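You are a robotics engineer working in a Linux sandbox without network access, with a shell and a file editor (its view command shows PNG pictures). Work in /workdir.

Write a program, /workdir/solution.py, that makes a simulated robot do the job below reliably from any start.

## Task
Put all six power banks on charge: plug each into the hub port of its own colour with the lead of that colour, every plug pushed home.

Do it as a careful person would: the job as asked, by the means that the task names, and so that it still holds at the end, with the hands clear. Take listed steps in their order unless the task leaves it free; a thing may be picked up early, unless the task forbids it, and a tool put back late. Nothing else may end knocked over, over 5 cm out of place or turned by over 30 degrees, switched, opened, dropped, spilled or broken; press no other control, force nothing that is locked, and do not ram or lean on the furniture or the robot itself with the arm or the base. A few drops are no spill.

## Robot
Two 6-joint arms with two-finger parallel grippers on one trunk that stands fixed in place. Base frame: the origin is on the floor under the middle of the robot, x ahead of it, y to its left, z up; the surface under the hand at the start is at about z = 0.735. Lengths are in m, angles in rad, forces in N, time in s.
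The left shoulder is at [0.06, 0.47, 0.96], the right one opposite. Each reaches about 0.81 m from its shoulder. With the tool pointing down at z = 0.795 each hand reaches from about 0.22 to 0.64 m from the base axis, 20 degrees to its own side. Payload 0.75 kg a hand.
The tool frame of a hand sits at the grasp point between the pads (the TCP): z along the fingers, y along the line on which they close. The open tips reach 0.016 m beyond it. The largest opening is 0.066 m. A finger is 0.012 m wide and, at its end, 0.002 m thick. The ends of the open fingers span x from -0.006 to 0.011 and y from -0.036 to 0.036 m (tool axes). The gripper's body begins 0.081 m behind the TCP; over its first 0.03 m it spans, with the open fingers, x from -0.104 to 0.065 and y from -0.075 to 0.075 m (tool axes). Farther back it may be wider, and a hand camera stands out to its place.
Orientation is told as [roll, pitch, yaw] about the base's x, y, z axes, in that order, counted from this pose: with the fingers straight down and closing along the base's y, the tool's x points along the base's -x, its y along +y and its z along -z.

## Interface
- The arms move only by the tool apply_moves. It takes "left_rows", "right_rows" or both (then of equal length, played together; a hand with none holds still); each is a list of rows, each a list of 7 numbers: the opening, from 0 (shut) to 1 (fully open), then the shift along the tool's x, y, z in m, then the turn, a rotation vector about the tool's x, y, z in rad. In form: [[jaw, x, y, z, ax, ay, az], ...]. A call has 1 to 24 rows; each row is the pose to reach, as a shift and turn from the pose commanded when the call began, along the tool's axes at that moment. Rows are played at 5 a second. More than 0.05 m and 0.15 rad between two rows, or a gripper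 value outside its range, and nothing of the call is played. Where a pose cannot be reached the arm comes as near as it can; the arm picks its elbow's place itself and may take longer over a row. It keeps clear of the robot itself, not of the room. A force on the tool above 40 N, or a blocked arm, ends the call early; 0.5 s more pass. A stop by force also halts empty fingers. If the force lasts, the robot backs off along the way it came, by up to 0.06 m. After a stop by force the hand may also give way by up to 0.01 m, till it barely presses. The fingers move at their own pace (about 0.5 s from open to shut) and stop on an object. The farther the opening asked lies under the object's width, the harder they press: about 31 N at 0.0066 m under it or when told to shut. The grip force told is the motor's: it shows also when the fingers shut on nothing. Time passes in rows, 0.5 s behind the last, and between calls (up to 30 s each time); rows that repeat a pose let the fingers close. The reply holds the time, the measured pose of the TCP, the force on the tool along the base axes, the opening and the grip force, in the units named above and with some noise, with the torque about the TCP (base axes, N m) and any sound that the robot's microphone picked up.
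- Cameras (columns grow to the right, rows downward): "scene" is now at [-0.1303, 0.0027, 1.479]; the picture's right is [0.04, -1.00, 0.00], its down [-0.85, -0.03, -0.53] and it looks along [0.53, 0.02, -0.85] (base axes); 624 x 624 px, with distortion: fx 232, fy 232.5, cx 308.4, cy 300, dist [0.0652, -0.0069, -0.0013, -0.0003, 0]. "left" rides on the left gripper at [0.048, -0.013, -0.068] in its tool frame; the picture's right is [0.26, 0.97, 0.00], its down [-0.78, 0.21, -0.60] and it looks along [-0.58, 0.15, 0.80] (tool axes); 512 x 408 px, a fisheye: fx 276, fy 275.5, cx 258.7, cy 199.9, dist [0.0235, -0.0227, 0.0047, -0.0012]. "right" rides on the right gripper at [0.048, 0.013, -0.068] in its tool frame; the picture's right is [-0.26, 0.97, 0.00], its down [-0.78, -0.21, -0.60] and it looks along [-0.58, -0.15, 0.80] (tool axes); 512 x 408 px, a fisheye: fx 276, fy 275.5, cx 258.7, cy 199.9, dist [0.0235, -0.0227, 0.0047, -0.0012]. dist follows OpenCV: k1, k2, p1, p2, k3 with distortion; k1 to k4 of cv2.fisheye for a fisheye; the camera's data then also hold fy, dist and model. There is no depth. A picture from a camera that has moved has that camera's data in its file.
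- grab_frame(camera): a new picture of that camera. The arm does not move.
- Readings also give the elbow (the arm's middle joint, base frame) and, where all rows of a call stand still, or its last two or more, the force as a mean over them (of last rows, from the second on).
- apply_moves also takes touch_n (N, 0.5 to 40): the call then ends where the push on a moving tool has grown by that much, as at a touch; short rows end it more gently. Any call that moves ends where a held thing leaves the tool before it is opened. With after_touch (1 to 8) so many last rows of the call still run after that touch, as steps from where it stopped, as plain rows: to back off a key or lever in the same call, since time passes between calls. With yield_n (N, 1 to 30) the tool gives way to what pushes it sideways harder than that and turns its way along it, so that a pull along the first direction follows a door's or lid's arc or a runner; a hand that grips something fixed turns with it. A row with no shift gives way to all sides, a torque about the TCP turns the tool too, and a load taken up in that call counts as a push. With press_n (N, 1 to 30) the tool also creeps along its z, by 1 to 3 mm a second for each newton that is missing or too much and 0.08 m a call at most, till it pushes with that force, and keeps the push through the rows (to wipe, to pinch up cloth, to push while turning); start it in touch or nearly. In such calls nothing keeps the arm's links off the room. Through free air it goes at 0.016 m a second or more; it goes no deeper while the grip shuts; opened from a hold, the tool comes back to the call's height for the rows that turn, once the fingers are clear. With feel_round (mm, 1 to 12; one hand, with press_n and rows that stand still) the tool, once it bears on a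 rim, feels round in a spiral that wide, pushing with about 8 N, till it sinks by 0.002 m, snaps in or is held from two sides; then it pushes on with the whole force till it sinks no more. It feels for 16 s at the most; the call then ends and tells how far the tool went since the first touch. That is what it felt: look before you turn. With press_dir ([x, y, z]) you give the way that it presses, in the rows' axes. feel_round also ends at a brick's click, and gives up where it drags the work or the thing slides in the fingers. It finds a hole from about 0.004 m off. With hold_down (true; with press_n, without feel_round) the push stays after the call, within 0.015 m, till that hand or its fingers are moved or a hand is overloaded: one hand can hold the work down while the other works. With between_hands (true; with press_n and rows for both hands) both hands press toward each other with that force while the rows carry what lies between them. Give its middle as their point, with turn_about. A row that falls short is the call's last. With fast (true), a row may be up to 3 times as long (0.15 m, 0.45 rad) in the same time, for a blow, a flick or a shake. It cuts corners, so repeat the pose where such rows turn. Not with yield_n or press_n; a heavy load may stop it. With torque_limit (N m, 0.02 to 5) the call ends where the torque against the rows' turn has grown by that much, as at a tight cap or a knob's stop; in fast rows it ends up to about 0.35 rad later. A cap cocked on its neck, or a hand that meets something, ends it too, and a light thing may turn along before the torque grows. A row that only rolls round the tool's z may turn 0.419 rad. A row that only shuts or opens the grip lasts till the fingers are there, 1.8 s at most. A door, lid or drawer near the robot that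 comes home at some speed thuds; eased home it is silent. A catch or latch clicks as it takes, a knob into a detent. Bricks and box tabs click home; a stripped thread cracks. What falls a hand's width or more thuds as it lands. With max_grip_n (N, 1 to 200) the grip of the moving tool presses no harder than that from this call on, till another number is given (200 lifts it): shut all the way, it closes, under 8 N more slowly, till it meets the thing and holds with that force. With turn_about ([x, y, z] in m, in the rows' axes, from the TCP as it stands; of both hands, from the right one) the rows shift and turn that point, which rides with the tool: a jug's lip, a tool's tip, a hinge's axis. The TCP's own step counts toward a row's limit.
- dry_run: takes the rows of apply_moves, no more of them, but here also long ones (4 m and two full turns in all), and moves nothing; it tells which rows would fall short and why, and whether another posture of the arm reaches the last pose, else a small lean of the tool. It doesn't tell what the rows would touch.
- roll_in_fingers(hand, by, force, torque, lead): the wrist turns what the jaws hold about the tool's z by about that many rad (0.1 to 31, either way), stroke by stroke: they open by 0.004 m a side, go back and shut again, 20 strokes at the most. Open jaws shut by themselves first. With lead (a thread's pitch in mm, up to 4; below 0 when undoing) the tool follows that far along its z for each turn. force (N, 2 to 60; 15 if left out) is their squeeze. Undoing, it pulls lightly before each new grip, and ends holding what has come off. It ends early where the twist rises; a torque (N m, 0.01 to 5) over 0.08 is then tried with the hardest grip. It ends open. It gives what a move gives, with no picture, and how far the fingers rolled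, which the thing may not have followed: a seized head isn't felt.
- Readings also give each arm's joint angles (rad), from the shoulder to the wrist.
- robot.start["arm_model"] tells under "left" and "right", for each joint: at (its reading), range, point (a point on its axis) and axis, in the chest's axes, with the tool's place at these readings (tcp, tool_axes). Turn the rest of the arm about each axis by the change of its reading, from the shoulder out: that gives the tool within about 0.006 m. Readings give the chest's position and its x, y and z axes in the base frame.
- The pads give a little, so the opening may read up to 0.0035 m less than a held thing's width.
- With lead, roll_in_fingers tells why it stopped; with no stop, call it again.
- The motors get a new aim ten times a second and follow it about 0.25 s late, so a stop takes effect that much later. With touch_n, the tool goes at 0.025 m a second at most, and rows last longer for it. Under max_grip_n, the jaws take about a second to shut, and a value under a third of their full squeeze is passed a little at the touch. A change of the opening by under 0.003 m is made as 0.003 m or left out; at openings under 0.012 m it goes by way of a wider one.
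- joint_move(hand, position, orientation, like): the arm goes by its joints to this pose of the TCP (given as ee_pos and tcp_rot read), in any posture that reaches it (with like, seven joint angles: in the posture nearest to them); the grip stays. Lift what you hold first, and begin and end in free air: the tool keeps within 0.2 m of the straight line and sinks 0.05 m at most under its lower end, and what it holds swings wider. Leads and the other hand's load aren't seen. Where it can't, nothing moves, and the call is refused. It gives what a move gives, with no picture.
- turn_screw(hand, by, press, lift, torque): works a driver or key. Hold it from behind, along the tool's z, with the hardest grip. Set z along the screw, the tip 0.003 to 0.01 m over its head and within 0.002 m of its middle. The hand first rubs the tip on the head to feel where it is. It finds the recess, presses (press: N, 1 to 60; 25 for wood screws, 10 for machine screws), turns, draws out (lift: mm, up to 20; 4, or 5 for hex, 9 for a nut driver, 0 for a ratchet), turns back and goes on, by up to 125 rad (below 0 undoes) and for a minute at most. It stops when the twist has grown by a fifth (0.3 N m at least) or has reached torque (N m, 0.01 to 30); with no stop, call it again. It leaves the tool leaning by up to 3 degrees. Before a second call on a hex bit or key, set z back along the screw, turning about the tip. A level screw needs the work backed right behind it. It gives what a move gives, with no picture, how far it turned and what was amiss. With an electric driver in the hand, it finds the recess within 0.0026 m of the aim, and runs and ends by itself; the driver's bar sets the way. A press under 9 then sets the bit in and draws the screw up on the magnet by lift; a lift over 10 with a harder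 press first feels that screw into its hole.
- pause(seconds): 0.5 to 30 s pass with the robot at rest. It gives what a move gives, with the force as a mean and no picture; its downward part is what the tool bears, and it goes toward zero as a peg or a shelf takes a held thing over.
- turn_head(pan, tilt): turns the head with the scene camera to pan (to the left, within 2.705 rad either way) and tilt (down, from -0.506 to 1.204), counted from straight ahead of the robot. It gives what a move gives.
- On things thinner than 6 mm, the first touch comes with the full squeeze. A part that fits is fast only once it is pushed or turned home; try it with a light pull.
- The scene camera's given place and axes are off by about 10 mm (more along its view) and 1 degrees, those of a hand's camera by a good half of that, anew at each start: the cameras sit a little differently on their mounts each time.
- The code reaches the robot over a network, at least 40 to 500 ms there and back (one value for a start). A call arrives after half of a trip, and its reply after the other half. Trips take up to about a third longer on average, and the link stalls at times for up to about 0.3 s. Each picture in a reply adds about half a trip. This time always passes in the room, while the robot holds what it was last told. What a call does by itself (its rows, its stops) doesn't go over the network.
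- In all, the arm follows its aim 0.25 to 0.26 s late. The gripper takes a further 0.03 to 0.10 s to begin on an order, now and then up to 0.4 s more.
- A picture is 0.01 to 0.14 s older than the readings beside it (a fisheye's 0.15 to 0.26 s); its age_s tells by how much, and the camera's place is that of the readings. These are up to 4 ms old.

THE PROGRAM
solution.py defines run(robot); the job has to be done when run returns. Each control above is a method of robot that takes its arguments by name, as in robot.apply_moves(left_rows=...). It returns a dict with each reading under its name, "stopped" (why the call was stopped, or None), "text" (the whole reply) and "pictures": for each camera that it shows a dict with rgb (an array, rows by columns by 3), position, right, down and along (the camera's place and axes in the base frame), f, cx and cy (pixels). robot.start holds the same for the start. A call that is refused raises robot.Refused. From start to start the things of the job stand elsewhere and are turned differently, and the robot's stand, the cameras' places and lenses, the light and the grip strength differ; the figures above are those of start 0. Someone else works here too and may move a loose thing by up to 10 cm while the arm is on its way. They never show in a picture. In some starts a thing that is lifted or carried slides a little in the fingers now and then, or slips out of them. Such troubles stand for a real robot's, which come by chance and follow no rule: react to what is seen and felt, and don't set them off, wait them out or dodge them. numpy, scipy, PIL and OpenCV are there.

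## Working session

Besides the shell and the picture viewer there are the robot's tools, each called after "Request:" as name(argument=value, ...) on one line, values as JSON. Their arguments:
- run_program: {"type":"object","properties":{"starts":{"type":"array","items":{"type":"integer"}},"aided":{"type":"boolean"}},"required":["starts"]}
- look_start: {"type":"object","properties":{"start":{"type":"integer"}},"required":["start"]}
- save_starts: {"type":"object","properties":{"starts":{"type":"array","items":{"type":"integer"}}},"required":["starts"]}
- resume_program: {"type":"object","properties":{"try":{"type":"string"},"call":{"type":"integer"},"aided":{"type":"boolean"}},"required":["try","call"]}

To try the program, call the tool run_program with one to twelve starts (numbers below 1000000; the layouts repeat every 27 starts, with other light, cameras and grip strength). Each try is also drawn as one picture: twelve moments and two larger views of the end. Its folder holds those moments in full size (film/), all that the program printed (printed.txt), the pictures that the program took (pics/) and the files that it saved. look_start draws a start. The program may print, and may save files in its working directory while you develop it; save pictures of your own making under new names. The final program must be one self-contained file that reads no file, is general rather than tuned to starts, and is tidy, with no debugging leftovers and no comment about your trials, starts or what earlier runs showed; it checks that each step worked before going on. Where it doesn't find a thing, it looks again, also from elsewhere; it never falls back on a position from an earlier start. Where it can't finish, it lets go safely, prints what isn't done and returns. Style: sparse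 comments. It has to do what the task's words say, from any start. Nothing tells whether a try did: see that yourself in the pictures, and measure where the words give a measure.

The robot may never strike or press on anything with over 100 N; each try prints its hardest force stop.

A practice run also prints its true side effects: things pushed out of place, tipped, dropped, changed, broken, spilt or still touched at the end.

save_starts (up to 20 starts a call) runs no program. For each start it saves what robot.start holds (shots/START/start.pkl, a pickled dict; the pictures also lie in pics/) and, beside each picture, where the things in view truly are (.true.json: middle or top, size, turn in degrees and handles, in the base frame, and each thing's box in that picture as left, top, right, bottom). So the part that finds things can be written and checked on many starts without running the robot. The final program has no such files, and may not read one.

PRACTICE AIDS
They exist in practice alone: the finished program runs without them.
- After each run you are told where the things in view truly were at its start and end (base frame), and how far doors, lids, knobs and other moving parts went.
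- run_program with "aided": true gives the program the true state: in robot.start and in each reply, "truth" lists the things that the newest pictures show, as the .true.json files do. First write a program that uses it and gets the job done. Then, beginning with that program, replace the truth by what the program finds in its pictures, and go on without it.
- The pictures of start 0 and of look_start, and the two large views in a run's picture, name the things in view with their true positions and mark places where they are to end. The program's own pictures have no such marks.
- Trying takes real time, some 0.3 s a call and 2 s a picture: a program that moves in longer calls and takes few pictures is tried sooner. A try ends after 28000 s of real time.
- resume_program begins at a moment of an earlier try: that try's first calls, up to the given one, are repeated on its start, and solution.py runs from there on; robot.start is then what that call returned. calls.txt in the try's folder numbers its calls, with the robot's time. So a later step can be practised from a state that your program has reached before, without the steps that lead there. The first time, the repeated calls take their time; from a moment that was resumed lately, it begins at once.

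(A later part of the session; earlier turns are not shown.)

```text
                                                                                                                                                                                                                                                                                                                                                                                                                                                                                                                                                                                                                                                                                                                                                                                                                                                                                                                                                                                                                                                                                                                                                                                                                                                                                                                                                                                                                                                                                                                                                                                                                                                                                                                                                                                                                                                                                                                                                                                                                                                                                                                                                                                                                                                                                                                                                                                            
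RESULT 11 home; tries 28 missing wW

start 11: the program ran to its end; ended at 1467 s after 852 calls; force stops 0; side effects: none; picture: runs/027_start11/film.png
truly, at the start (base frame, m): short red lead middle [0.462, 0.177, 0.737]; wide red plug middle [0.546, 0.161, 0.739], turned -115.0 degrees; narrow red plug middle [0.53, 0.124, 0.739], turned -115.0 degrees; short yellow lead middle [0.329, 0.156, 0.737]; wide yellow plug middle [0.409, 0.128, 0.739], turned -122.0 degrees; narrow yellow plug middle [0.389, 0.094, 0.739], turned -122.0 degrees; short green lead middle [0.416, 0.265, 0.737]; wide green plug middle [0.479, 0.323, 0.739], turned -62.0 degrees; narrow green plug middle [0.498, 0.288, 0.739], turned -62.0 degrees; short blue lead middle [0.455, -0.527, 0.737]; wide blue plug middle [0.538, -0.51, 0.739], turned -92.0 degrees; narrow blue plug middle [0.537, -0.55, 0.739], turned -92.0 degrees; short pink lead middle [0.491, -0.446, 0.737]; wide pink plug middle [0.567, -0.406, 0.739], turned -76.0 degrees; narrow pink plug middle [0.577, -0.445, 0.739], turned -76.0 degrees; short white lead middle [0.285, -0.214, 0.737]
truly, at the end (base frame, m): short red lead middle [0.407, -0.017, 0.771]; wide red plug middle [0.451, 0.024, 0.763], turned -86.0 degrees; narrow red plug middle [0.503, -0.001, 0.808], turned -85.0 degrees; short yellow lead middle [0.418, -0.072, 0.761]; wide yellow plug middle [0.455, -0.032, 0.763], turned -87.0 degrees; narrow yellow plug middle [0.507, -0.057, 0.808], turned -86.0 degrees; short green lead middle [0.414, -0.131, 0.775]; wide green plug middle [0.459, -0.088, 0.763], turned -86.0 degrees; narrow green plug middle [0.511, -0.114, 0.808], turned -85.0 degrees; short blue lead middle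 [0.415, -0.182, 0.778]; wide blue plug middle [0.463, -0.144, 0.763], turned -86.0 degrees; narrow blue plug middle [0.514, -0.168, 0.808], turned -86.0 degrees; short pink lead middle [0.466, -0.19, 0.815]; wide pink plug middle [0.466, -0.2, 0.763], turned -86.0 degrees; narrow pink plug middle [0.518, -0.224, 0.809], turned -86.0 degrees; short white lead middle [0.46, -0.23, 0.805]
 [-0.3 -1.3 -0.6]
[846]  seat s 40 0.89 p 38 0.73 [-2.1  0.7 -0.1] [-0.1  0.5 -1.3]
[848]  seat s 40 0.89 p 48 0.83 [-1.8  0.4 -0.1] [-0.1 -1.4 -0.9]
CHECKED 12 848
                                                                                                                                                                                                                                                                                                                                                                                                                                                                                                                                                                                                                                                                                                                                                                                                                                                                                                                                                                                                                                                                                                                                                                                                                                                                                                                                                                                                                                                                                                                                                                                                                                                                                                                                                                                                                                                                                                                     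                                                                                                                                                                                                                                                                                                                                                                                                                                                                       
RESULT 12 home; tries 18 missing

start 12: the program ran to its end; ended at 1386 s after 916 calls; force stops 1, the hardest at 103 N; side effects: lead white is still touched; picture: runs/027_start12/film.png
truly, at the start (base frame, m): short red lead middle [0.493, 0.304, 0.737]; wide red plug middle [0.575, 0.329, 0.739], turned -87.0 degrees; narrow red plug middle [0.578, 0.289, 0.739], turned -87.0 degrees; short yellow lead middle [0.239, 0.293, 0.736]; wide yellow plug middle [0.323, 0.309, 0.739], turned -93.0 degrees; narrow yellow plug middle [0.321, 0.269, 0.739], turned -93.0 degrees; short green lead middle [0.437, 0.418, 0.737]; wide green plug middle [0.52, 0.399, 0.739], turned -117.0 degrees; narrow green plug middle [0.503, 0.363, 0.739], turned -117.0 degrees; short blue lead middle [0.466, -0.238, 0.737]; wide blue plug middle [0.551, -0.243, 0.739], turned -107.0 degrees; narrow blue plug middle [0.54, -0.281, 0.739], turned -107.0 degrees; short pink lead middle [0.3, -0.351, 0.737]; wide pink plug middle [0.383, -0.33, 0.739], turned -90.0 degrees; narrow pink plug middle [0.383, -0.37, 0.739], turned -90.0 degrees; short white lead middle [0.302, -0.073, 0.737]
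truly, at the end (base frame, m): short red lead middle [0.45, 0.193, 0.795]; wide red plug middle [0.473, 0.229, 0.762], turned -91.0 degrees; narrow red plug middle [0.524, 0.199, 0.809], turned -92.0 degrees; short yellow lead middle [0.411, 0.082, 0.737]; wide yellow plug middle [0.439, 0.139, 0.739], turned -63.0 degrees; narrow yellow plug middle [0.471, 0.157, 0.739], turned -28.0 degrees; short green lead middle [0.446, 0.065, 0.764]; wide green plug middle [0.468, 0.116, 0.763], turned -86.0 degrees; narrow green plug middle [0.519, 0.089, 0.809], turned -93.0 degrees; short blue lead middle [0.418, 0.027, 0.776]; wide blue plug middle [0.467, 0.062, 0.763], turned -92.0 degrees; narrow blue plug middle [0.518, 0.032, 0.808], turned -91.0 degrees; short pink lead middle [0.46, 0.013, 0.798]; wide pink plug middle [0.455, 0.0, 0.739], turned -97.0 degrees; narrow pink plug middle [0.514, -0.025, 0.808], turned -92.0 degrees; short white lead middle [0.328, 0.536, 0.988]
9  -0.1  23.4] 21.9 tip [12.7 -0.4 -0.1] [-0.  -0.2  0.2]
[911]  seat s 82 0.80 p 46 0.92 [ 0.5 -0.1 -0. ] [ 0.2 -0.4  1. ]
STEP narrow red plug 911
                                                                                                                                                                                                                                                                                                                                                                                                                                                                                                                                                                                                                                                                                                                                                                                                                                                                                                                                                                                                                                                                                                                                                                                                                                                                                                         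                                                                                                                                                                                                                                                                                                                                                                                                                                                                                                                                                                                                                                                                                                                                                                                                                                                                                                                                                                                                                                                                                   
RESULT 6 home; tries 25 missing rN yW yN pW wW wN

start 13: the program ran to its end; ended at 972 s after 616 calls; force stops 0; side effects: none; picture: runs/027_start13/film.png
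truly, at the start (base frame, m): short red lead middle [0.454, 0.266, 0.737]; wide red plug middle [0.525, 0.314, 0.739], turned -70.0 degrees; narrow red plug middle [0.539, 0.276, 0.739], turned -70.0 degrees; short yellow lead middle [0.403, 0.163, 0.737]; wide yellow plug middle [0.479, 0.202, 0.739], turned -76.0 degrees; narrow yellow plug middle [0.489, 0.163, 0.739], turned -76.0 degrees; short green lead middle [0.27, 0.337, 0.737]; wide green plug middle [0.355, 0.326, 0.739], turned -111.0 degrees; narrow green plug middle [0.341, 0.288, 0.739], turned -111.0 degrees; short blue lead middle [0.428, -0.458, 0.737]; wide blue plug middle [0.497, -0.408, 0.739], turned -68.0 degrees; narrow blue plug middle [0.513, -0.445, 0.739], turned -68.0 degrees; short pink lead middle [0.454, -0.528, 0.737]; wide pink plug middle [0.536, -0.504, 0.739], turned -88.0 degrees; narrow pink plug middle [0.538, -0.544, 0.739], turned -88.0 degrees; short white lead middle [0.313, -0.322, 0.737]
truly, at the end (base frame, m): short red lead middle [0.358, 0.046, 0.774]; wide red plug middle [0.41, 0.077, 0.763], turned -100.0 degrees; narrow red plug middle [0.456, 0.04, 0.808], turned -100.0 degrees; short yellow lead middle [0.376, -0.019, 0.777]; wide yellow plug middle [0.4, 0.022, 0.763], turned -100.0 degrees; narrow yellow plug middle [0.446, -0.016, 0.809], turned -100.0 degrees; short green lead middle [0.341, -0.058, 0.762]; wide green plug middle [0.39, -0.033, 0.763], turned -100.0 degrees; narrow green plug middle [0.435, -0.069, 0.808], turned -101.0 degrees; short blue lead middle [0.339, -0.119, 0.76]; wide blue plug middle [0.381, -0.089, 0.763], turned -100.0 degrees; narrow blue plug middle [0.427, -0.125, 0.809], turned -100.0 degrees; short pink lead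 middle [0.317, -0.172, 0.779]; wide pink plug middle [0.371, -0.144, 0.763], turned -100.0 degrees; narrow pink plug middle [0.417, -0.181, 0.809], turned -100.0 degrees; short white lead middle [0.357, -0.17, 0.786]
 [-0.1 -0.3  0.2]
[610]  seat s 81 0.82 p 42 0.98 [-0.6  0.2  0. ] [-0.1 -0.1 -1.3]
[612]  seat s 55 0.96 p 47 0.89 [-0.8 -0.1  0.1] [-0.3  0.7 -0.4]
CHECKED 12 612
                                                                                                                                                                                                                                                                                                                                                                                                                                                                                                                                                                                                                                                                                                                                                                                                                                                                                                                                                                                                                                                                                                                                                                                                                                                                                                                                                                                                                                                                                                                                                                                                                                                                                                                                                                                                                                                                                                                                                                                                                                                                                                 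                                                                                                                                                                                                                                                                                           
RESULT 12 home; tries 14 missing

start 14: the program ran to its end; ended at 1194 s after 797 calls; force stops 3, the hardest at 43 N; side effects: none; picture: runs/027_start14/film.png
truly, at the start (base frame, m): short red lead middle [0.424, 0.148, 0.737]; wide red plug middle [0.48, 0.212, 0.739], turned -55.0 degrees; narrow red plug middle [0.504, 0.18, 0.739], turned -55.0 degrees; short yellow lead middle [0.274, 0.09, 0.737]; wide yellow plug middle [0.344, 0.14, 0.739], turned -68.0 degrees; narrow yellow plug middle [0.36, 0.103, 0.739], turned -68.0 degrees; short green lead middle [0.439, 0.336, 0.737]; wide green plug middle [0.521, 0.312, 0.739], turned -120.0 degrees; narrow green plug middle [0.502, 0.277, 0.739], turned -120.0 degrees; short blue lead middle [0.25, -0.497, 0.737]; wide blue plug middle [0.33, -0.468, 0.739], turned -84.0 degrees; narrow blue plug middle [0.335, -0.508, 0.739], turned -84.0 degrees; short pink lead middle [0.373, -0.597, 0.737]; wide pink plug middle [0.457, -0.582, 0.739], turned -94.0 degrees; narrow pink plug middle [0.456, -0.622, 0.739], turned -94.0 degrees; short white lead middle [0.28, -0.369, 0.737]
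truly, at the end (base frame, m): short red lead middle [0.38, -0.009, 0.78]; wide red plug middle [0.406, 0.032, 0.763], turned -103.0 degrees; narrow red plug middle [0.448, -0.007, 0.809], turned -104.0 degrees; short yellow lead middle [0.345, -0.048, 0.761]; wide yellow plug middle [0.392, -0.021, 0.763], turned -105.0 degrees; narrow yellow plug middle [0.435, -0.062, 0.808], turned -104.0 degrees; short green lead middle [0.324, -0.101, 0.774]; wide green plug middle [0.379, -0.076, 0.763], turned -104.0 degrees; narrow green plug middle [0.422, -0.116, 0.808], turned -104.0 degrees; short blue lead middle [0.317, -0.155, 0.762]; wide blue plug middle [0.365, -0.131, 0.763], turned -104.0 degrees; narrow blue plug middle [0.408, -0.17, 0.808], turned -104.0 degrees; short pink lead middle [0.295, -0.207, 0.782]; wide pink plug middle [0.352, -0.185, 0.763], turned -104.0 degrees; narrow pink plug middle [0.395, -0.224, 0.809], turned -104.0 degrees; short white lead middle [0.336, -0.207, 0.781]
 [-0.2  0.2 -0.7]
[791]  seat s 75 0.83 p 47 0.87 [-0.7  0.2  0. ] [-0.2 -0.3  1.6]
[793]  seat s 35 1.00 p 49 0.92 [-0.9  0.8  0.1] [-0.7  1.3 -1.1]
CHECKED 12 793
                                                                                                                                                                                                                                                                                                                                                                                                                                                                                                                                                                                                                                                                                                                                                                                                                                                                                                                                                                                                                                                                                                                                                                                                                                                                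                                                                                                                                                                                                                                                                                                                                                                                                                                                                                                                                                                                                                                                                                                                                                                                                                                                                                                                                                                                                                                                                                                                            
RESULT 12 home; tries 22 missing

start 15: the program ran to its end; ended at 932 s after 560 calls; force stops 0; side effects: none; picture: runs/027_start15/film.png
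truly, at the start (base frame, m): short red lead middle [0.454, 0.188, 0.737]; wide red plug middle [0.514, 0.249, 0.739], turned -58.0 degrees; narrow red plug middle [0.536, 0.216, 0.739], turned -58.0 degrees; short yellow lead middle [0.274, 0.072, 0.737]; wide yellow plug middle [0.359, 0.061, 0.739], turned -111.0 degrees; narrow yellow plug middle [0.345, 0.024, 0.739], turned -111.0 degrees; short green lead middle [0.468, 0.367, 0.737]; wide green plug middle [0.554, 0.367, 0.739], turned -104.0 degrees; narrow green plug middle [0.545, 0.328, 0.739], turned -104.0 degrees; short blue lead middle [0.39, -0.459, 0.737]; wide blue plug middle [0.457, -0.407, 0.739], turned -67.0 degrees; narrow blue plug middle [0.474, -0.444, 0.739], turned -67.0 degrees; short pink lead middle [0.476, -0.469, 0.737]; wide pink plug middle [0.56, -0.441, 0.739], turned -107.0 degrees; narrow pink plug middle [0.548, -0.48, 0.739], turned -107.0 degrees; short white lead middle [0.295, -0.318, 0.737]
truly, at the end (base frame, m): short red lead middle [0.384, -0.002, 0.777]; wide red plug middle [0.422, 0.046, 0.763], turned -79.0 degrees; narrow red plug middle [0.479, 0.028, 0.809], turned -78.0 degrees; short yellow lead middle [0.409, -0.056, 0.759]; wide yellow plug middle [0.433, -0.01, 0.763], turned -79.0 degrees; narrow yellow plug middle [0.489, -0.027, 0.808], turned -79.0 degrees; short green lead middle [0.406, -0.111, 0.774]; wide green plug middle [0.444, -0.065, 0.763], turned -79.0 degrees; narrow green plug middle [0.501, -0.082, 0.809], turned -79.0 degrees; short blue lead middle [0.418, -0.16, 0.764]; wide blue plug middle [0.455, -0.119, 0.763], turned -79.0 degrees; narrow blue plug middle [0.511, -0.137, 0.808], turned -79.0 degrees; short pink lead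 middle [0.445, -0.235, 0.786]; wide pink plug middle [0.466, -0.174, 0.763], turned -79.0 degrees; narrow pink plug middle [0.522, -0.192, 0.809], turned -78.0 degrees; short white lead middle [0.452, -0.21, 0.772]
 [-0.  -0.6  0.2]
[554]  seat s 91 0.84 p 45 0.75 [-1.3  0.6  0.2] [-2.1  3.5  2.4]
[556]  seat s 43 0.93 p 39 0.74 [-0.6  0.8 -0.1] [-0.2 -1.6 -2.2]
CHECKED 12 556
                                                                                                                                                                                                                                                                                                                                                                                                                                                                                                                                                                                                                                                                                                                                                                                                                                                                                                                                                                                                                                                                                                                                                                                                                                                                                                                                                                                                                                                                                                                                                                                                                                                                                                                                                                                                                                                                                                                                                                                                                                                                                                   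                                                                                                                                                                                                                                                                                         
RESULT 12 home; tries 13 missing

start 16: the program ran to its end; ended at 1380 s after 860 calls; force stops 0; side effects: none; picture: runs/027_start16/film.png
truly, at the start (base frame, m): short red lead middle [0.451, 0.207, 0.737]; wide red plug middle [0.532, 0.234, 0.739], turned -86.0 degrees; narrow red plug middle [0.536, 0.194, 0.739], turned -86.0 degrees; short yellow lead middle [0.453, 0.119, 0.737]; wide yellow plug middle [0.537, 0.136, 0.739], turned -92.0 degrees; narrow yellow plug middle [0.536, 0.096, 0.739], turned -92.0 degrees; short green lead middle [0.411, 0.316, 0.737]; wide green plug middle [0.495, 0.335, 0.739], turned -91.0 degrees; narrow green plug middle [0.494, 0.295, 0.739], turned -91.0 degrees; short blue lead middle [0.498, -0.541, 0.737]; wide blue plug middle [0.558, -0.48, 0.739], turned -59.0 degrees; narrow blue plug middle [0.58, -0.514, 0.739], turned -59.0 degrees; short pink lead middle [0.278, -0.571, 0.737]; wide pink plug middle [0.354, -0.531, 0.739], turned -76.0 degrees; narrow pink plug middle [0.364, -0.57, 0.739], turned -76.0 degrees; short white lead middle [0.274, -0.36, 0.737]
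truly, at the end (base frame, m): short red lead middle [0.439, -0.002, 0.774]; wide red plug middle [0.492, 0.027, 0.763], turned -103.0 degrees; narrow red plug middle [0.536, -0.012, 0.808], turned -102.0 degrees; short yellow lead middle [0.456, -0.067, 0.776]; wide yellow plug middle [0.48, -0.028, 0.763], turned -102.0 degrees; narrow yellow plug middle [0.523, -0.066, 0.809], turned -103.0 degrees; short green lead middle [0.413, -0.108, 0.776]; wide green plug middle [0.468, -0.083, 0.763], turned -103.0 degrees; narrow green plug middle [0.512, -0.121, 0.809], turned -102.0 degrees; short blue lead middle [0.399, -0.161, 0.785]; wide blue plug middle [0.455, -0.137, 0.763], turned -103.0 degrees; narrow blue plug middle [0.499, -0.176, 0.808], turned -102.0 degrees; short pink lead middle [0.366, -0.241, 0.783]; wide pink plug middle [0.33, -0.324, 0.744], turned 34.0 degrees; narrow pink plug middle [0.487, -0.23, 0.809], turned -102.0 degrees; short white lead middle [0.392, -0.225, 0.799]
.3  0.5] [-0.7 -1.   4.1]
[850] open 0.92 57 [-20.7   1.7  20. ] [  -1.  -164.4   -6.5] width 0.0067 32.0
 carried [ 6.4  5.8 -3.7] 0.0067
STEP wide pink plug 856
                                                                                                                                                                                                                                                                                                                                                                                                                                                                                                                                                                                                                                                                                                                                                                                                                                                                                                                                                                                                                                                                                                                                                                                                                                                                    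                                                                                                                                                                                                                                                                                                                                                                                                                                                                                                                                                                                                                                                                                                                                                                                                                                                                                                                                                                                                                                                                                                                        
RESULT 11 home; tries 28 missing pW

start 17: the program ran to its end; ended at 757 s after 464 calls; force stops 1, the hardest at 43 N; side effects: none; picture: runs/027_start17/film.png
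truly, at the start (base frame, m): short red lead middle [0.402, 0.32, 0.737]; wide red plug middle [0.487, 0.306, 0.739], turned -113.0 degrees; narrow red plug middle [0.472, 0.269, 0.739], turned -113.0 degrees; short yellow lead middle [0.285, 0.217, 0.737]; wide yellow plug middle [0.356, 0.264, 0.739], turned -70.0 degrees; narrow yellow plug middle [0.37, 0.227, 0.739], turned -70.0 degrees; short green lead middle [0.371, 0.426, 0.737]; wide green plug middle [0.456, 0.418, 0.739], turned -109.0 degrees; narrow green plug middle [0.444, 0.38, 0.739], turned -109.0 degrees; short blue lead middle [0.257, -0.317, 0.737]; wide blue plug middle [0.339, -0.293, 0.739], turned -88.0 degrees; narrow blue plug middle [0.342, -0.333, 0.739], turned -88.0 degrees; short pink lead middle [0.389, -0.394, 0.737]; wide pink plug middle [0.446, -0.331, 0.739], turned -56.0 degrees; narrow pink plug middle [0.469, -0.363, 0.739], turned -56.0 degrees; short white lead middle [0.434, -0.234, 0.737]
truly, at the end (base frame, m): short red lead middle [0.331, 0.088, 0.765]; wide red plug middle [0.365, 0.148, 0.763], turned -82.0 degrees; narrow red plug middle [0.417, 0.119, 0.807], turned -68.0 degrees; short yellow lead middle [0.343, 0.031, 0.769]; wide yellow plug middle [0.368, 0.09, 0.762], turned -75.0 degrees; narrow yellow plug middle [0.422, 0.068, 0.808], turned -86.0 degrees; short green lead middle [0.329, -0.003, 0.771]; wide green plug middle [0.324, 0.088, 0.739], turned -5.0 degrees; narrow green plug middle [0.426, 0.013, 0.809], turned -86.0 degrees; short blue lead middle [0.257, -0.317, 0.737]; wide blue plug middle [0.339, -0.293, 0.739], turned -88.0 degrees; narrow blue plug middle [0.342, -0.333, 0.739], turned -88.0 degrees; short pink lead middle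 [0.389, -0.394, 0.737]; wide pink plug middle [0.446, -0.331, 0.739], turned -56.0 degrees; narrow pink plug middle [0.469, -0.363, 0.739], turned -56.0 degrees; short white lead middle [0.434, -0.234, 0.737]
e green plug right 19 [-99.1 -26.3  37.1] [ 73.9 146.7 -11.2] by [ 49.5 -49.5  -7.8]
[459]something is in the way of the right hand; trying again
                                                                                                                                                                                                                                                                                                                                                                                                                                                                                                                                                                                                                                                                                                                                                                                                                                                                                                                                                                                                                                                                                                                                                                                                                                                                                                                                                                                                                                                                                                                                                                                                                                                                                                                                                                                                                                                                                                                                                                                                                                                                                                                            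                                                                                                                                                                                                                                                                
RESULT 5 home; tries 22 missing gW bW bN pW pN wW wN

start 18: the program ran to its end; ended at 1942 s after 1097 calls; force stops 2, the hardest at 40 N; side effects: none; picture: runs/027_start18/film.png
truly, at the start (base frame, m): short red lead middle [0.475, 0.393, 0.738]; wide red plug middle [0.56, 0.388, 0.739], turned -107.0 degrees; narrow red plug middle [0.549, 0.349, 0.739], turned -108.0 degrees; short yellow lead middle [0.413, 0.268, 0.737]; wide yellow plug middle [0.498, 0.264, 0.739], turned -106.0 degrees; narrow yellow plug middle [0.488, 0.225, 0.739], turned -106.0 degrees; short green lead middle [0.537, 0.346, 0.737]; wide green plug middle [0.618, 0.32, 0.739], turned -122.0 degrees; narrow green plug middle [0.598, 0.285, 0.739], turned -122.0 degrees; short blue lead middle [0.328, -0.313, 0.737]; wide blue plug middle [0.413, -0.3, 0.739], turned -95.0 degrees; narrow blue plug middle [0.41, -0.34, 0.739], turned -95.0 degrees; short pink lead middle [0.54, -0.347, 0.737]; wide pink plug middle [0.612, -0.301, 0.739], turned -71.0 degrees; narrow pink plug middle [0.625, -0.338, 0.739], turned -71.0 degrees; short white lead middle [0.36, -0.157, 0.737]
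truly, at the end (base frame, m): short red lead middle [0.462, 0.134, 0.807]; wide red plug middle [0.475, 0.158, 0.763], turned -88.0 degrees; narrow red plug middle [0.527, 0.132, 0.809], turned -89.0 degrees; short yellow lead middle [0.443, 0.062, 0.759]; wide yellow plug middle [0.476, 0.102, 0.763], turned -88.0 degrees; narrow yellow plug middle [0.529, 0.075, 0.808], turned -88.0 degrees; short green lead middle [0.436, 0.006, 0.768]; wide green plug middle [0.478, 0.046, 0.763], turned -88.0 degrees; narrow green plug middle [0.531, 0.02, 0.809], turned -86.0 degrees; short blue lead middle [0.464, -0.033, 0.766]; wide blue plug middle [0.484, -0.032, 0.739], turned -169.0 degrees; narrow blue plug middle [0.445, 0.011, 0.741], turned -114.0 degrees; short pink lead middle [0.464, -0.095, 0.767]; wide pink plug middle [0.482, -0.066, 0.763], turned 92.0 degrees; narrow pink plug middle [0.535, -0.091, 0.809], turned -88.0 degrees; short white lead middle [0.469, -0.092, 0.788]
1095]  cord  17 [[-0.041, 0.007, 0.002], [-0.019, -0.005, 0.004], [-0.001, -0.021, 0.003], [0.023, -0.029, 0.002]]
found no grip on the blue cord; trying again
                                                                                                                                                                                                                                                                                                                                                                                                                                                                                                                                                                                                                                                                                                                                                                                                                                                                                                                                                                                                                                                                                                                                                                                                                                                                                     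                                                                                                                                                                                                                                                                                                                                                                                                                                                                                                                                                                                                                                                                                                                                                                                                                                                                                                                                                                                                                                                                                                       
RESULT 10 home; tries 28 missing bW bN

start 19: the program ran to its end; ended at 1641 s after 1007 calls; force stops 0; side effects: none; picture: runs/027_start19/film.png
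truly, at the start (base frame, m): short red lead middle [0.491, 0.275, 0.737]; wide red plug middle [0.55, 0.336, 0.739], turned -58.0 degrees; narrow red plug middle [0.572, 0.303, 0.739], turned -58.0 degrees; short yellow lead middle [0.481, 0.193, 0.737]; wide yellow plug middle [0.556, 0.233, 0.739], turned -75.0 degrees; narrow yellow plug middle [0.567, 0.195, 0.739], turned -75.0 degrees; short green lead middle [0.487, 0.446, 0.737]; wide green plug middle [0.572, 0.44, 0.739], turned -108.0 degrees; narrow green plug middle [0.56, 0.402, 0.739], turned -108.0 degrees; short blue lead middle [0.48, -0.244, 0.737]; wide blue plug middle [0.563, -0.264, 0.739], turned -117.0 degrees; narrow blue plug middle [0.546, -0.3, 0.739], turned -117.0 degrees; short pink lead middle [0.249, -0.481, 0.737]; wide pink plug middle [0.325, -0.441, 0.739], turned -76.0 degrees; narrow pink plug middle [0.335, -0.479, 0.739], turned -76.0 degrees; short white lead middle [0.373, -0.35, 0.737]
truly, at the end (base frame, m): short red lead middle [0.4, 0.041, 0.775]; wide red plug middle [0.437, 0.09, 0.763], turned -77.0 degrees; narrow red plug middle [0.492, 0.074, 0.808], turned -76.0 degrees; short yellow lead middle [0.458, -0.005, 0.772]; wide yellow plug middle [0.45, 0.035, 0.763], turned -75.0 degrees; narrow yellow plug middle [0.506, 0.021, 0.81], turned -78.0 degrees; short green lead middle [0.429, -0.067, 0.769]; wide green plug middle [0.463, -0.019, 0.763], turned -77.0 degrees; narrow green plug middle [0.519, -0.035, 0.809], turned -77.0 degrees; short blue lead middle [0.492, -0.179, 0.76]; wide blue plug middle [0.572, -0.259, 0.739], turned 72.0 degrees; narrow blue plug middle [0.533, -0.089, 0.809], turned -77.0 degrees; short pink lead middle [0.477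, -0.106, 0.766]; wide pink plug middle [0.488, -0.128, 0.763], turned -78.0 degrees; narrow pink plug middle [0.545, -0.142, 0.808], turned -80.0 degrees; short white lead middle [0.457, -0.133, 0.762]
g 0.99 [ 588.1 -256.6] -15
[999][1001][1003][1005]  cord from mate 9 [[0.028, -0.042, 0.072], [0.003, -0.044, 0.071]]
found no grip on the blue cord; trying again
                                                                                                                                                                                                                                                                                                                                                                                                                                                                                                                                                                                                                                                                                                                                                                                                                                                                                                                                                                                                                                                                                                                                                                                                                                                                                                                                                                                                                                                                                                                                                                                                                                                                                                                                                                                                                                                                                                                                                                                                                                                                                                                  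                                                                                                                                                                                                                                                                          
RESULT 11 home; tries 28 missing bW
```

```bash
cd /workdir; python3 summ.py 027 -q | sed -E 's/( seat\([^)]*\)){6,}/ seats../; s/( SLID)+/ SLID/g; s/SHORT \[.stopped in row [0-9]+ \([a-z]+ hand\):/SHORT/g' | cut -c1-210
```

```text
== 027_start10
[224] wN c0.97 r 0.0 RELAY: m.91 n.87 o.92 STEP wN
 !! [292] could not follow the white cord
 seat(39,0.75,-0.)[304] TUG wW right 3 shift 2 width 1.4 SHORT the held thing left the tool; t !! [306] the right hand was stopped
 seat(45,0.88,-0.) !! [328] could not follow the white cord
 seat(46,0.90,-0.1)[332] wW c2.27 r 0.45 T RELAY: m.83 n.77 o.81 SHORT ['stops so far: 1, the hardest at 40 N', 'stopped in row 9 (righ !! [340] the right hand was stopped
[464] gW c0.33 l 0.35: m.82 n.75 o.13 SLID al4 push<18.0,10.>* seat(44,0.92,0.4) HOME gW
[506] pW c0.30 r 0.55: m.94 n.88 o.94 !! [515] missed the wide pink plug
[521] pW c0.15 r 0.55: m.90 n.91 o.78 SLID al2 push<16.0,10.2>* seat(54,0.95,-0.1) HOME pW
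 seat(41,0.79,-0.1)[613] wW c0.89 r 0.0 RELAY: m.62 n.54 o.45 STEP wW
[627] wW c0.00 r 0.45: m.84 n.88 o.81 !! [637] missed the wide white plug
 seat(46,0.88,-0.4)[646] wW c0.11 r 0.45: m.89 n.79 o.69 !! [656] missed the wide white plug
 seat(47,0.90,-0.4)[673] TUG wW right 3 shift -5 width 4.9 STEP wW
[685] wW c1.07 r 0.12 T RELAY: m.70 n.62 o.55 !! [694] missed the wide white plug
 seat(45,0.87,-0.5)[703] wW c1.09 r 0.12 T RELAY: m.77 n.61 o.54 !! [711] missed the wide white plug
 seat(43,0.83,-0.5) !! [728] found no grip on the white cord
 seat(44,0.85,-0.5)[732] wW c1.09 r 0.12 T RELAY: m.77 n.63 o.61 !! [740] missed the wide white plug
 seat(48,0.92,-0.7)[749] wW c1.08 r 0.12 T RELAY: m.71[751] wW c0.62 r 0.0 RELAY: m.38 !! [753] the wide white plug is not where it was
 seat(46,0.88,-0.6)[767] TUG wW right 10 shift 0 width 1.4 STEP wW
[785] wW c0.73 r 0.12: m.70[787] wW c0.38 r 0.0 RELAY: m.70 n.77 o.72 STEP wW
RESULT 11 home; tries 28 missing wW
== 027_start11
[42] wW c0.13 r 0.35: m.91 n.75 o.82 SLID al7 push<9.5,7.3>* seat(59,0.88,-0.6) HOME wW
[89] wN c0.02 r 0.45: m.87 n.65 o.60 SLID al2 push<16.0,8.4>* seat(40,0.77,0.4) HOME wN
[129] yN c0.10 l 0.25 RELAY: m1 n1 o.88 STEP yN
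[310] pW c0.09 r 0.35: m.96 n.17 !! [314] lost sight of the wide pink plug
[440] bN c0.00 r 0.45: m.69 n.64 o.52 SLID al5 push<12.0,6.2>* seat(49,0.98,0.5) HOME bN
[478] gN c0.89 l 0.35 RELAY: m.98 n.93 o.85 STEP gN
[536] gW c0.00 r 0.45: m.97 n.81 o.81 SLID al3 push<22.0,17.8> al3 push<18.0,9.2>* seat(50,0.96,0.3) HOME gW
 seats.. CHECKED 10 623
 seat(39,0.75,-2.1)[625] AGAIN pN  seat(39,0.78,-2.1) m.78 n.66 o.70 push<22.0,0.9> seat(41,0.82,0.8) HOME pN
 seat(36,0.68,-2.3)[686] AGAIN wN  seat(49,0.94,-2.3) m.94 n.82 o.85 SLID push<20.0,12.> seat(41,0.85,-2.2) seat(44,0.83,-2.7) STEP wN
 seat(37,0.70,-2.3)[756] AGAIN wN  seat(45,0.87,-1.3) m.87 n.78 o.81 SLID push<22.0,2.4> seat(39,0.85,-1.) HOME wN
 seats.. CHECKED 12 848
RESULT 12 home; tries 18 missing
== 027_start12
[44] wW c0.00 r 0.45: m.90 n.82 o.78 SLID al5 push<16.0,8.7>* seat(59,0.88,-0.3) HOME wW
[176] yW c0.07 l 0.45: m.96 n.85 o.86 SLID al3 push<12.0,4.5>* seat(61,1.00,0.5) HOME yW
[232] rW c1.17 l 0.0 RELAY: m.99 n.98 o.98 STEP rW
[301] TUG rN left 5 shift 2 width 1.9 STEP rN
[373] gN c0.34 l 0.35: m.98 n.89 o.76 SLID al5 push<16.0,8.7>* seat(50,1.00,0.6) HOME gN
[421] TUG gW left 4 shift 2 width 2.3 STEP gW
[477] bW c0.95 r 0.45 RELAY: m.99 n.76 o.75 STEP bW
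[535] bN c0.21 l 0.55: m.79 n.70 o.09 !! [545] missed the narrow blue plug
 seat(47,1.00,0.2)[555] bN c0.17 l 0.55: m.81 n.63 o.73 SHORT ['stops so far: 1, the hardest at 103 N', 'stopped in row 22 (le !! [565] the left hand was stopped
 seat(41,0.85,0.3)[585] TUG bN left 5 !! [587] the blue cord is not where it was
 seat(40,0.82,0.3)[601] TUG bN left 3 shift 0 width 2.7 STEP bN
[612] bN c0.32 l 0.55: m.75 n.00 !! [616] lost sight of the narrow blue plug
 seat(38,0.63,0.1)[622] bN c0.50 r 0.0 RELAY: m.97[625] bN c0.30 l 0.55: m.79 n.20 !! [631] lost sight of the narrow blue plug
 seat(43,0.78,0.)[647] TUG bN left 20 shift 3 width 2.7 STEP bN
[662] bN c0.33 l 0.45: m.86 n.42 !! [666] lost sight of the narrow blue plug
 seat(37,0.64,-0.5)[761] bN c0.38 l 0.45: m.74 n.79 o.70 SLID al6 push<18.0,10.9>* seat(47,0.98,0.3) HOME bN
 seats.. CHECKED 6 862
 seat(39,0.78,-1.5)[866] AGAIN rN  seat(50,1.00,-2.6) m1 n.83 o.75 SLID push<16.0,0.7> seat(46,0.92,0.5) STEP rN
RESULT 6 home; tries 25 missing rN yW yN pW wW wN
== 027_start13
[177] wN c0.00 r 0.45: m.87 n.89 o.84 SLID al3 push<14.0,8.7>* seat(52,0.95,0.3) HOME wN
[217] gN c0.75 l 0.12 RELAY: m.98 n.85 o.89 STEP gN
[491] pW c0.19 r 0.35: m.99 n.95 !! [495] something is in the way of the right hand
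 seats.. CHECKED 12 612
RESULT 12 home; tries 14 missing
== 027_start14
[72] yW c0.00 l 0.45: m1 n.82 o.77 al3 push<14.0,6.2> SHORT ['heard: snap', 'stops so far: 1, the hardest at 43 N', 'stopped seat(55,0.90,-1.1) HOME yW
[116] wW c0.19 r 0.45: m.93 n.82 o.85 al2 push<16.0,4.8> SHORT ['heard: snap', 'stops so far: 2, the hardest at 43 N', 'stopped seat(43,0.93,-1.9) seat(58,0.84,-2.1) STEP wW
 seat(60,0.86,-2.2)[159] AGAIN wW  seat(63,0.89,-1.9) m.89 n.82 o.84 push<22.0,1.> seat(57,0.85,-0.3) HOME wW
[261] rN c0.01 l 0.45: m.83 n.77 !! [265] something is in the way of the left hand
[272] rN c0.01 l 0.45: m.97 SHORT ['stops so far: 3, the hardest at 43 N', 'stopped in row 3 (left !! [275] the left hand was stopped
[281] rW c0.00 l 0.45: m.95 n.82 !! [285] something is in the way of the left hand
 seat(63,0.98,0.1)[352] TUG rN left 3 shift 2 width 1.3 STEP rN
[363] rN c0.46 r 0.65: m1 n.12 !! [368] lost sight of the narrow red plug
 seat(63,0.98,-1.)[375] rN c0.88 r 0.65: m1 n.96 o.93 al2 push<22.0,6.2> seat(37,0.80,0.9) HOME rN
[413] bW c1.19 r 0.12: m.94 n.94 o.83 al1 !! [432] could not make out the port
[448] bW c0.00 r 0.45: m.96 n.80 o.79 SLID al4 push<16.0,9.7>* seat(56,0.92,0.3) HOME bW
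[487] bN c1.07 r 0.12: m.86 n.51 o.46 SLID al2 push<18.0,8.3>* seat(52,0.98,0.4) HOME bN
[521] gN c1.21 l 0.25 RELAY: m.98 n.90 o.79 STEP gN
[579] gW c0.00 r 0.45: m1 n.83 o.82 al4 push<22.0,3.8> seat(47,1.00,0.6) HOME gW
[621] pW c0.46 r 0.25: m.98 n.96 o.93 SHORT ['heard: thud', 'stops so far: 3, the hardest at 43 N', 'stopped !! [630] the right hand was stopped
[638] pW c0.36 r 0.55: m.96 n.87 o.85 al6 push<9.5,0.7> al3 push<16.0,9.8>* seat(47,0.92,0.2) HOME pW
[702] pN c1.93 r 0.45 T RELAY: m.87 n.81 o.70 STEP pN
[718] pN c0.00 r 0.45: m.86 n.91 o.85 al2 push<9.5,1.9> al2 push<16.0,8.>* seat(49,0.98,0.8) HOME pN
 seats.. CHECKED 12 793
RESULT 12 home; tries 22 missing
== 027_start15
[441] gN c1.01 l 0.25 RELAY: m1 n.64 o.61 STEP gN
 seats.. CHECKED 12 556
RESULT 12 home; tries 13 missing
== 027_start16
[45] yW c0.34 l 0.65: m.94 n.77 o.72 SLID al3 push<14.0,11.3>* seat(54,0.95,0.1) HOME yW
[165] wN c0.00 r 0.45: m.90 n.64 o.67 SLID al6 push<14.0,6.7>* seat(35,0.67,0.3) HOME wN
[372] gN c1.19 l 0.25 RELAY: m1 n.95 o.85 STEP gN
[390] gN c0.66 r 0.65: m.94 n.80 !! [395] something is in the way of the right hand
[401] gN c0.66 r 0.65: m.98 n.78 o.74 al5 push<22.0,3.1> al9 push<22.0,0.4> al4 push<22.0,0.9> al3 push<16.0,10.1>* seat(35,0.76,0.8) HOME gN
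[582] pW c0.66 r 0.45: m.95 n.14 !! [586] lost sight of the wide pink plug
[590] pW c0.67 r 0.45: m1 n.15 !! [594] lost sight of the wide pink plug
 seat(49,0.96,0.4) !! [650] could not follow the pink cord
 seat(48,0.96,0.5)[654] pW c0.31 r 0.0 RELAY: m1 n.92 o.94 STEP pW
[672] pW c0.13 r 0.25 RELAY: m.99 n.94 o.97 STEP pW
[689] pW c0.32 r 0.0 RELAY: m.96 n.85 o.87 STEP pW
[706] pW c0.15 r 0.25 RELAY: m1 n1 o.97 STEP pW
[723] pW c0.32 r 0.0 RELAY: m.99 n.85 o.93 STEP pW
[740] pW c0.13 r 0.25 RELAY: m.97 n.98 o.95 STEP pW
[756] pW c0.32 r 0.0 RELAY: m.97 n.86 o.84 STEP pW
[773] pW c0.11 r 0.25 RELAY: m.94 n.98 o.97 STEP pW
[790] pW c0.30 r 0.0 RELAY: m.95 n.85 o.93 STEP pW
[807] pW c0.13 r 0.25 RELAY: m.96 n.95 o.92 STEP pW
[824] pW c0.33 r 0.0 RELAY: m.99 n.97 o.74 STEP pW
[841] pW c0.13 r 0.25 RELAY: m.97 n.95 o.92 STEP pW
RESULT 11 home; tries 28 missing pW
== 027_start17
[91] yW c0.02 l 0.45: m.97 n.69 o.75 al2 push<14.0,7.8> SHORT ['heard: snap', 'stops so far: 1, the hardest at 43 N', 'stopped seat(57,0.97,0.7) HOME yW
[134] bW c0.41 r 0.45: m.86 n.22 !! [138] lost sight of the wide blue plug
[143] bW c0.41 r 0.45: m.95 n.87 !! [147] something is in the way of the right hand
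[152] bN c0.60 r 0.45: m1 n.96 !! [156] something is in the way of the right hand
[161] bN c0.60 r 0.45: m.92 n.11 !! [165] lost sight of the narrow blue plug
[169] wN c0.60 r 0.25: m.85 n.88 !! [173] something is in the way of the right hand
[178] wW c1.13 r 0.0 RELAY: m.88 n.89 !! [182] something is in the way of the right hand
[187] wW c1.84 r 0.35 T RELAY: m.95 n.80 !! [191] something is in the way of the right hand
[281] pW c0.44 r 0.25: m1 n.95 !! [285] something is in the way of the right hand
[290] pW c0.44 r 0.25: m1 n.97 !! [294] something is in the way of the right hand
[299] pN c0.33 r 0.25: m.98 n.95 !! [303] something is in the way of the right hand
[308] pN c0.32 r 0.25: m.97 n.98 !! [312] something is in the way of the right hand
[363] TUG gW left 3 shift 3 width 1.8 SHORT ['stops so far: 1, the hardest at 43 N', "stopped in row 12 (lef !! [365] the left hand was stopped
 seat(50,1.00,0.5)[386] TUG gW left 8 shift 0 width 5.4 SHORT ['stops so far: 1, the hardest at 43 N', "stopped in row 11 (lef !! [388] the left hand was stopped
 seat(50,1.00,0.6)[410] TUG gW right 12 !! [413] something is in the way of the right hand
 seat(49,0.98,0.6)[429] TUG gW left 3 !! [431] the green cord is not where it was
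[436] wN c0.15 r 0.35: m.86 n.88 !! [440] something is in the way of the right hand
 seat(48,0.96,0.5)[456] TUG gW right 19 !! [459] something is in the way of the right hand
RESULT 5 home; tries 22 missing gW bW bN pW pN wW wN
== 027_start18
[172] TUG yW left 3 shift 2 width 2.3 STEP yW
[229] bW c0.33 r 0.55: m1 n.73 o.69 SLID al3 push<16.0,9.8>* seat(58,0.98,0.4) HOME bW
[267] bN c0.23 r 0.55: m.77 n.70 o.63 SLID al2 push<22.0,3.3> al3 push<16.0,8.5>* seat(33,0.69,0.4) HOME bN
[359] gW c1.56 l 0.65 T RELAY: m.86 n.72 o.63 SHORT the held thing left the tool; th !! [368] the left hand was stopped
 seat(46,0.96,0.1)[378] gW c1.88 l 0.65 T RELAY: m.84 n.77 o.60 STEP gW
[396] gW c0.12 l 0.35: m.99 n.82 o.77 SLID al3 push<16.0,9.4>* seat(54,1.00,0.2) HOME gW
 !! [580] could not follow the red cord
 seat(58,0.89,-0.)[610] TUG rN left 3 shift 1 width 2.2 STEP rN
[630] TUG rN left 7 shift 1 width 2.1 STEP rN
 seats.. CHECKED 11 714
[730] TUG wW right 28 shift 20 width 0.0 !! [732] missed the white cord
 seat(46,0.88,-2.) seat(48,0.84,-0.8)[755] TUG wW right 3 shift -2 width 1.5 SHORT ['heard: pop', "stopped in row 17 (right hand): the force on the !! [757] the right hand was stopped
 seat(46,0.88,-0.5) !! [784] could not follow the white cord
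 seat(47,0.90,-1.6)[794] wW c0.00 r 0.45: m.72 n.51 o.57 al4 push<9.5,2.8> al2 push<18.0,9.2>* seat(38,0.75,-0.8) HOME wW
 seats.. CHECKED 10 885
 seat(40,0.78,-2.6)[887] AGAIN pN  seat(48,0.96,-2.7) m.96 n.69 o.60 SLID push<20.0,3.2> SHORT ['stops so far: 1, the hardest at 40 N', 'stopped in row 4 (righ seat(50,0.98,0.6) STEP pN
 seat(47,0.92,0.4)[924] AGAIN pN  seat(46,0.92,0.5) m.92 n.70 o.60 SLID push<20.0,1.1> SHORT ['stops so far: 2, the hardest at 40 N', 'stopped in row 4 (righ seat(46,0.92,0.6) HOME pN
[974] pW c0.84 r 0.12 RELAY: m.77 n.71 o.49 STEP pW
[996] pW c0.27 r 0.25: m.88 n.11 !! [1000] lost sight of the wide pink plug
 seat(47,0.94,0.6)[1007] pW c0.32 r 0.25: m.95 n.80 o.87 al2 push<14.0,8.7>* seat(53,0.91,0.) HOME pW
 seats.. CHECKED 10 1084
 !! [1095] found no grip on the blue cord
RESULT 10 home; tries 28 missing bW bN
== 027_start19
[90] wN c0.00 r 0.45: m.91 n.64 o.60 SLID al7 push<12.0,8.6>* seat(40,0.78,0.2) HOME wN
[137] bN c0.92 r 0.0 RELAY: m.98 n.75 o.75 STEP bN
 !! [198] could not follow the blue cord
 seat(50,1.00,0.6) !! [210] could not follow the blue cord
 seat(50,1.00,0.8) !! [222] could not follow the blue cord
 seat(46,0.92,0.8) !! [234] could not follow the blue cord
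[338] pW c0.99 r 0.12: m.98 n.18 !! [342] lost sight of the wide pink plug
[346] pW c0.99 r 0.12: m.96 n.19 !! [350] lost sight of the wide pink plug
 seat(47,0.94,0.5) !! [409] could not follow the pink cord
 seat(47,0.94,0.6)[413] pW c0.69 r 0.12: m1 n.91 o.56 SLID al9 !! [450] could not line up the wide pink plug
[466] pW c0.00 r 0.45: m.68 n.56 o.28 !! [474] missed the wide pink plug
 seat(46,0.92,0.4)[482] pW c0.00 r 0.45: m.60 n.62 o.67 al6 push<16.0,7.9> seat(46,0.79,-1.8) STEP pW
 seat(60,0.97,-2.3)[549] AGAIN pW  seat(55,0.92,-2.1) m.92 n.67 o.38 SLID push<14.0,1.5>* seat(31,0.62,-0.1) HOME pW
[596] rN c0.07 l 0.55: m1 n.89 o.78 SLID al5 push<9.5,0.7> al6 push<9.5,0.6> al7 push<9.5,1.1> SLID al7 push<9.5,-0.2> !! [700] the narrow red plug did not go in
[713] rN c0.07 l 0.55: m.98 n.75 o.63 SLID al5 push<9.5,1.6> al4 push<9.5,-0.3> al6 push<18.0,5.>* seat(45,0.94,-1.2) HOME rN
[857] gN c1.33 l 0.25 RELAY: m.98 n.54 o.51 STEP gN
[877] gN c0.23 r 0.55: m.92 n.61 o.72 SLID al2 push<18.0,8.4>* seat(45,0.98,0.8) HOME gN
[915] gW c0.46 r 0.45: m.85 n.82 !! [920] something is in the way of the right hand
 seat(48,0.96,0.5)[929] gW c0.54 r 0.45: m.89 n.78 o.80 SLID al3 push<16.0,10.4>* seat(30,0.94,0.8) HOME gW
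 seat(49,0.96,0.3) !! [981] found no grip on the blue cord
 seat(51,1.00,0.2) !! [993] could not follow the blue cord
 seat(49,0.98,0.3) !! [1005] found no grip on the blue cord
RESULT 11 home; tries 28 missing bW
== 027_start8
[208] bW c0.78 r 0.25 RELAY: m.99 n.93 o.81 STEP bW
[262] bN c0.84 r 0.65: m.58 n.50 o.35 !! [270] missed the narrow blue plug
 seat(61,0.98,0.2)[280] bN c0.83 r 0.65: m.94 n.76 o.79 al2 push<16.0,10.>* seat(40,0.87,0.6) HOME bN
[494] gN c0.51 l 0.12 RELAY: m.98 n.90 o.95 STEP gN
[511] gN c0.08 l 0.55: m.91 n.91 o.80 SLID al3 push<16.0,8.1>* seat(37,0.82,0.7) HOME gN
 seats.. CHECKED 11 610
 seat(46,0.92,-1.8)[612] AGAIN bN  seat(35,0.76,-3.) m.76 n.80 o.70 push<20.0,5.3> SHORT ['stops so far: 1, the hardest at 40 N', 'stopped in row 3 (righ seat(37,0.82,0.5) STEP bN
 seat(47,0.98,0.5)[654] AGAIN bN  seat(44,0.96,0.6) m.96 n.83 o.77 push<16.0,4.5> SHORT ['stops so far: 2, the hardest at 40 N', 'stopped in row 3 (righ seat(39,0.85,4.5) STEP bN
 seat(42,0.86,3.)[681] AGAIN bN  seat(41,0.87,3.9) m.87 n.79 o.65 push<14.0,0.9> SHORT ['stops so far: 3, the hardest at 40 N', 'stopped in row 5 (righ seat(41,0.89,0.9) STEP bN
 seat(48,0.98,0.9)[717] AGAIN bN  seat(44,0.94,1.1) m.94 n.77 !! [721] something is in the way of the right hand
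 seat(42,0.89,0.8)[730] AGAIN bN  seat(43,0.93,1.1) m.93 n.70 o.74 push<22.0,8.2> seat(46,0.96,-0.) STEP bN
 seat(47,0.96,-0.9)[762] AGAIN bN  seat(45,0.96,-0.7) m.96 n.70 o.74 push<18.0,4.6> SHORT ['stops so far: 4, the hardest at 40 N', 'stopped in row 4 (righ seat(48,1.00,-0.) STEP bN
 seat(50,1.00,0.)[792] AGAIN bN  seat(44,0.92,0.3) m.92 n.91 o.74 push<20.0,7.4> seat(35,0.76,-1.3) STEP bN
 seat(48,0.98,-1.1)[822] AGAIN bN  seat(46,0.96,-1.1) m.96 n.77 o.84 push<14.0,2.2> SHORT ['stops so far: 5, the hardest at 40 N', 'stopped in row 4 (righ seat(47,1.00,1.) STEP bN
 seat(46,0.96,1.4)[847] AGAIN bN  seat(44,0.96,1.3) m.96 n.86 o.79 SLID push<16.0,7.5> seat(36,0.75,-0.8) STEP bN
 seat(43,0.90,-0.4)[876] AGAIN bN  seat(39,0.83,-0.2) m.83 n.79 !! [880] something is in the way of the right hand
 seat(36,0.78,-0.2)[888] AGAIN bN  seat(39,0.87,-0.4) m.87 n.74 o.70 push<18.0,3.8> seat(33,0.72,-1.7) STEP bN
 seat(48,0.98,-1.5)[918] AGAIN bN  seat(39,0.81,-1.5) m.81 n.70 o.75 push<20.0,7.3> seat(36,0.75,-1.2) STEP bN
 seat(41,0.84,-0.8)[949] AGAIN bN  seat(47,0.98,-0.8) m.98 n.82 o.73 push<20.0,5.2> SHORT ['stops so far: 6, the hardest at 40 N', 'stopped in row 3 (righ seat(47,0.98,0.3) STEP bN
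RESULT 11 home; tries 28 missing bN
== 027_start9
[176] rW c0.29 l 0.25: m.98 n.85 o.76 SLID al3 push<14.0,8.4>* seat(62,1.00,-1.) HOME rW
[302] gN c0.41 l 0.35: m1 n.82 o.77 SLID al2 push<12.0,9.3>* seat(50,1.00,0.4) HOME gN
[375] bW c1.52 r 0.0 RELAY: m1 n1 o.95 STEP bW
[433] bN c0.78 r 0.12 RELAY: m.98 n.95 o.82 STEP bN
[452] bN c0.24 r 0.45: m.82 n.87 o.42 SLID al2 push<18.0,8.2>* seat(39,0.83,0.6) HOME bN
[484] pW c0.62 r 0.0 RELAY: m.98 n.96 o.96 STEP pW
 seats.. CHECKED 12 603
RESULT 12 home; tries 15 missing
```

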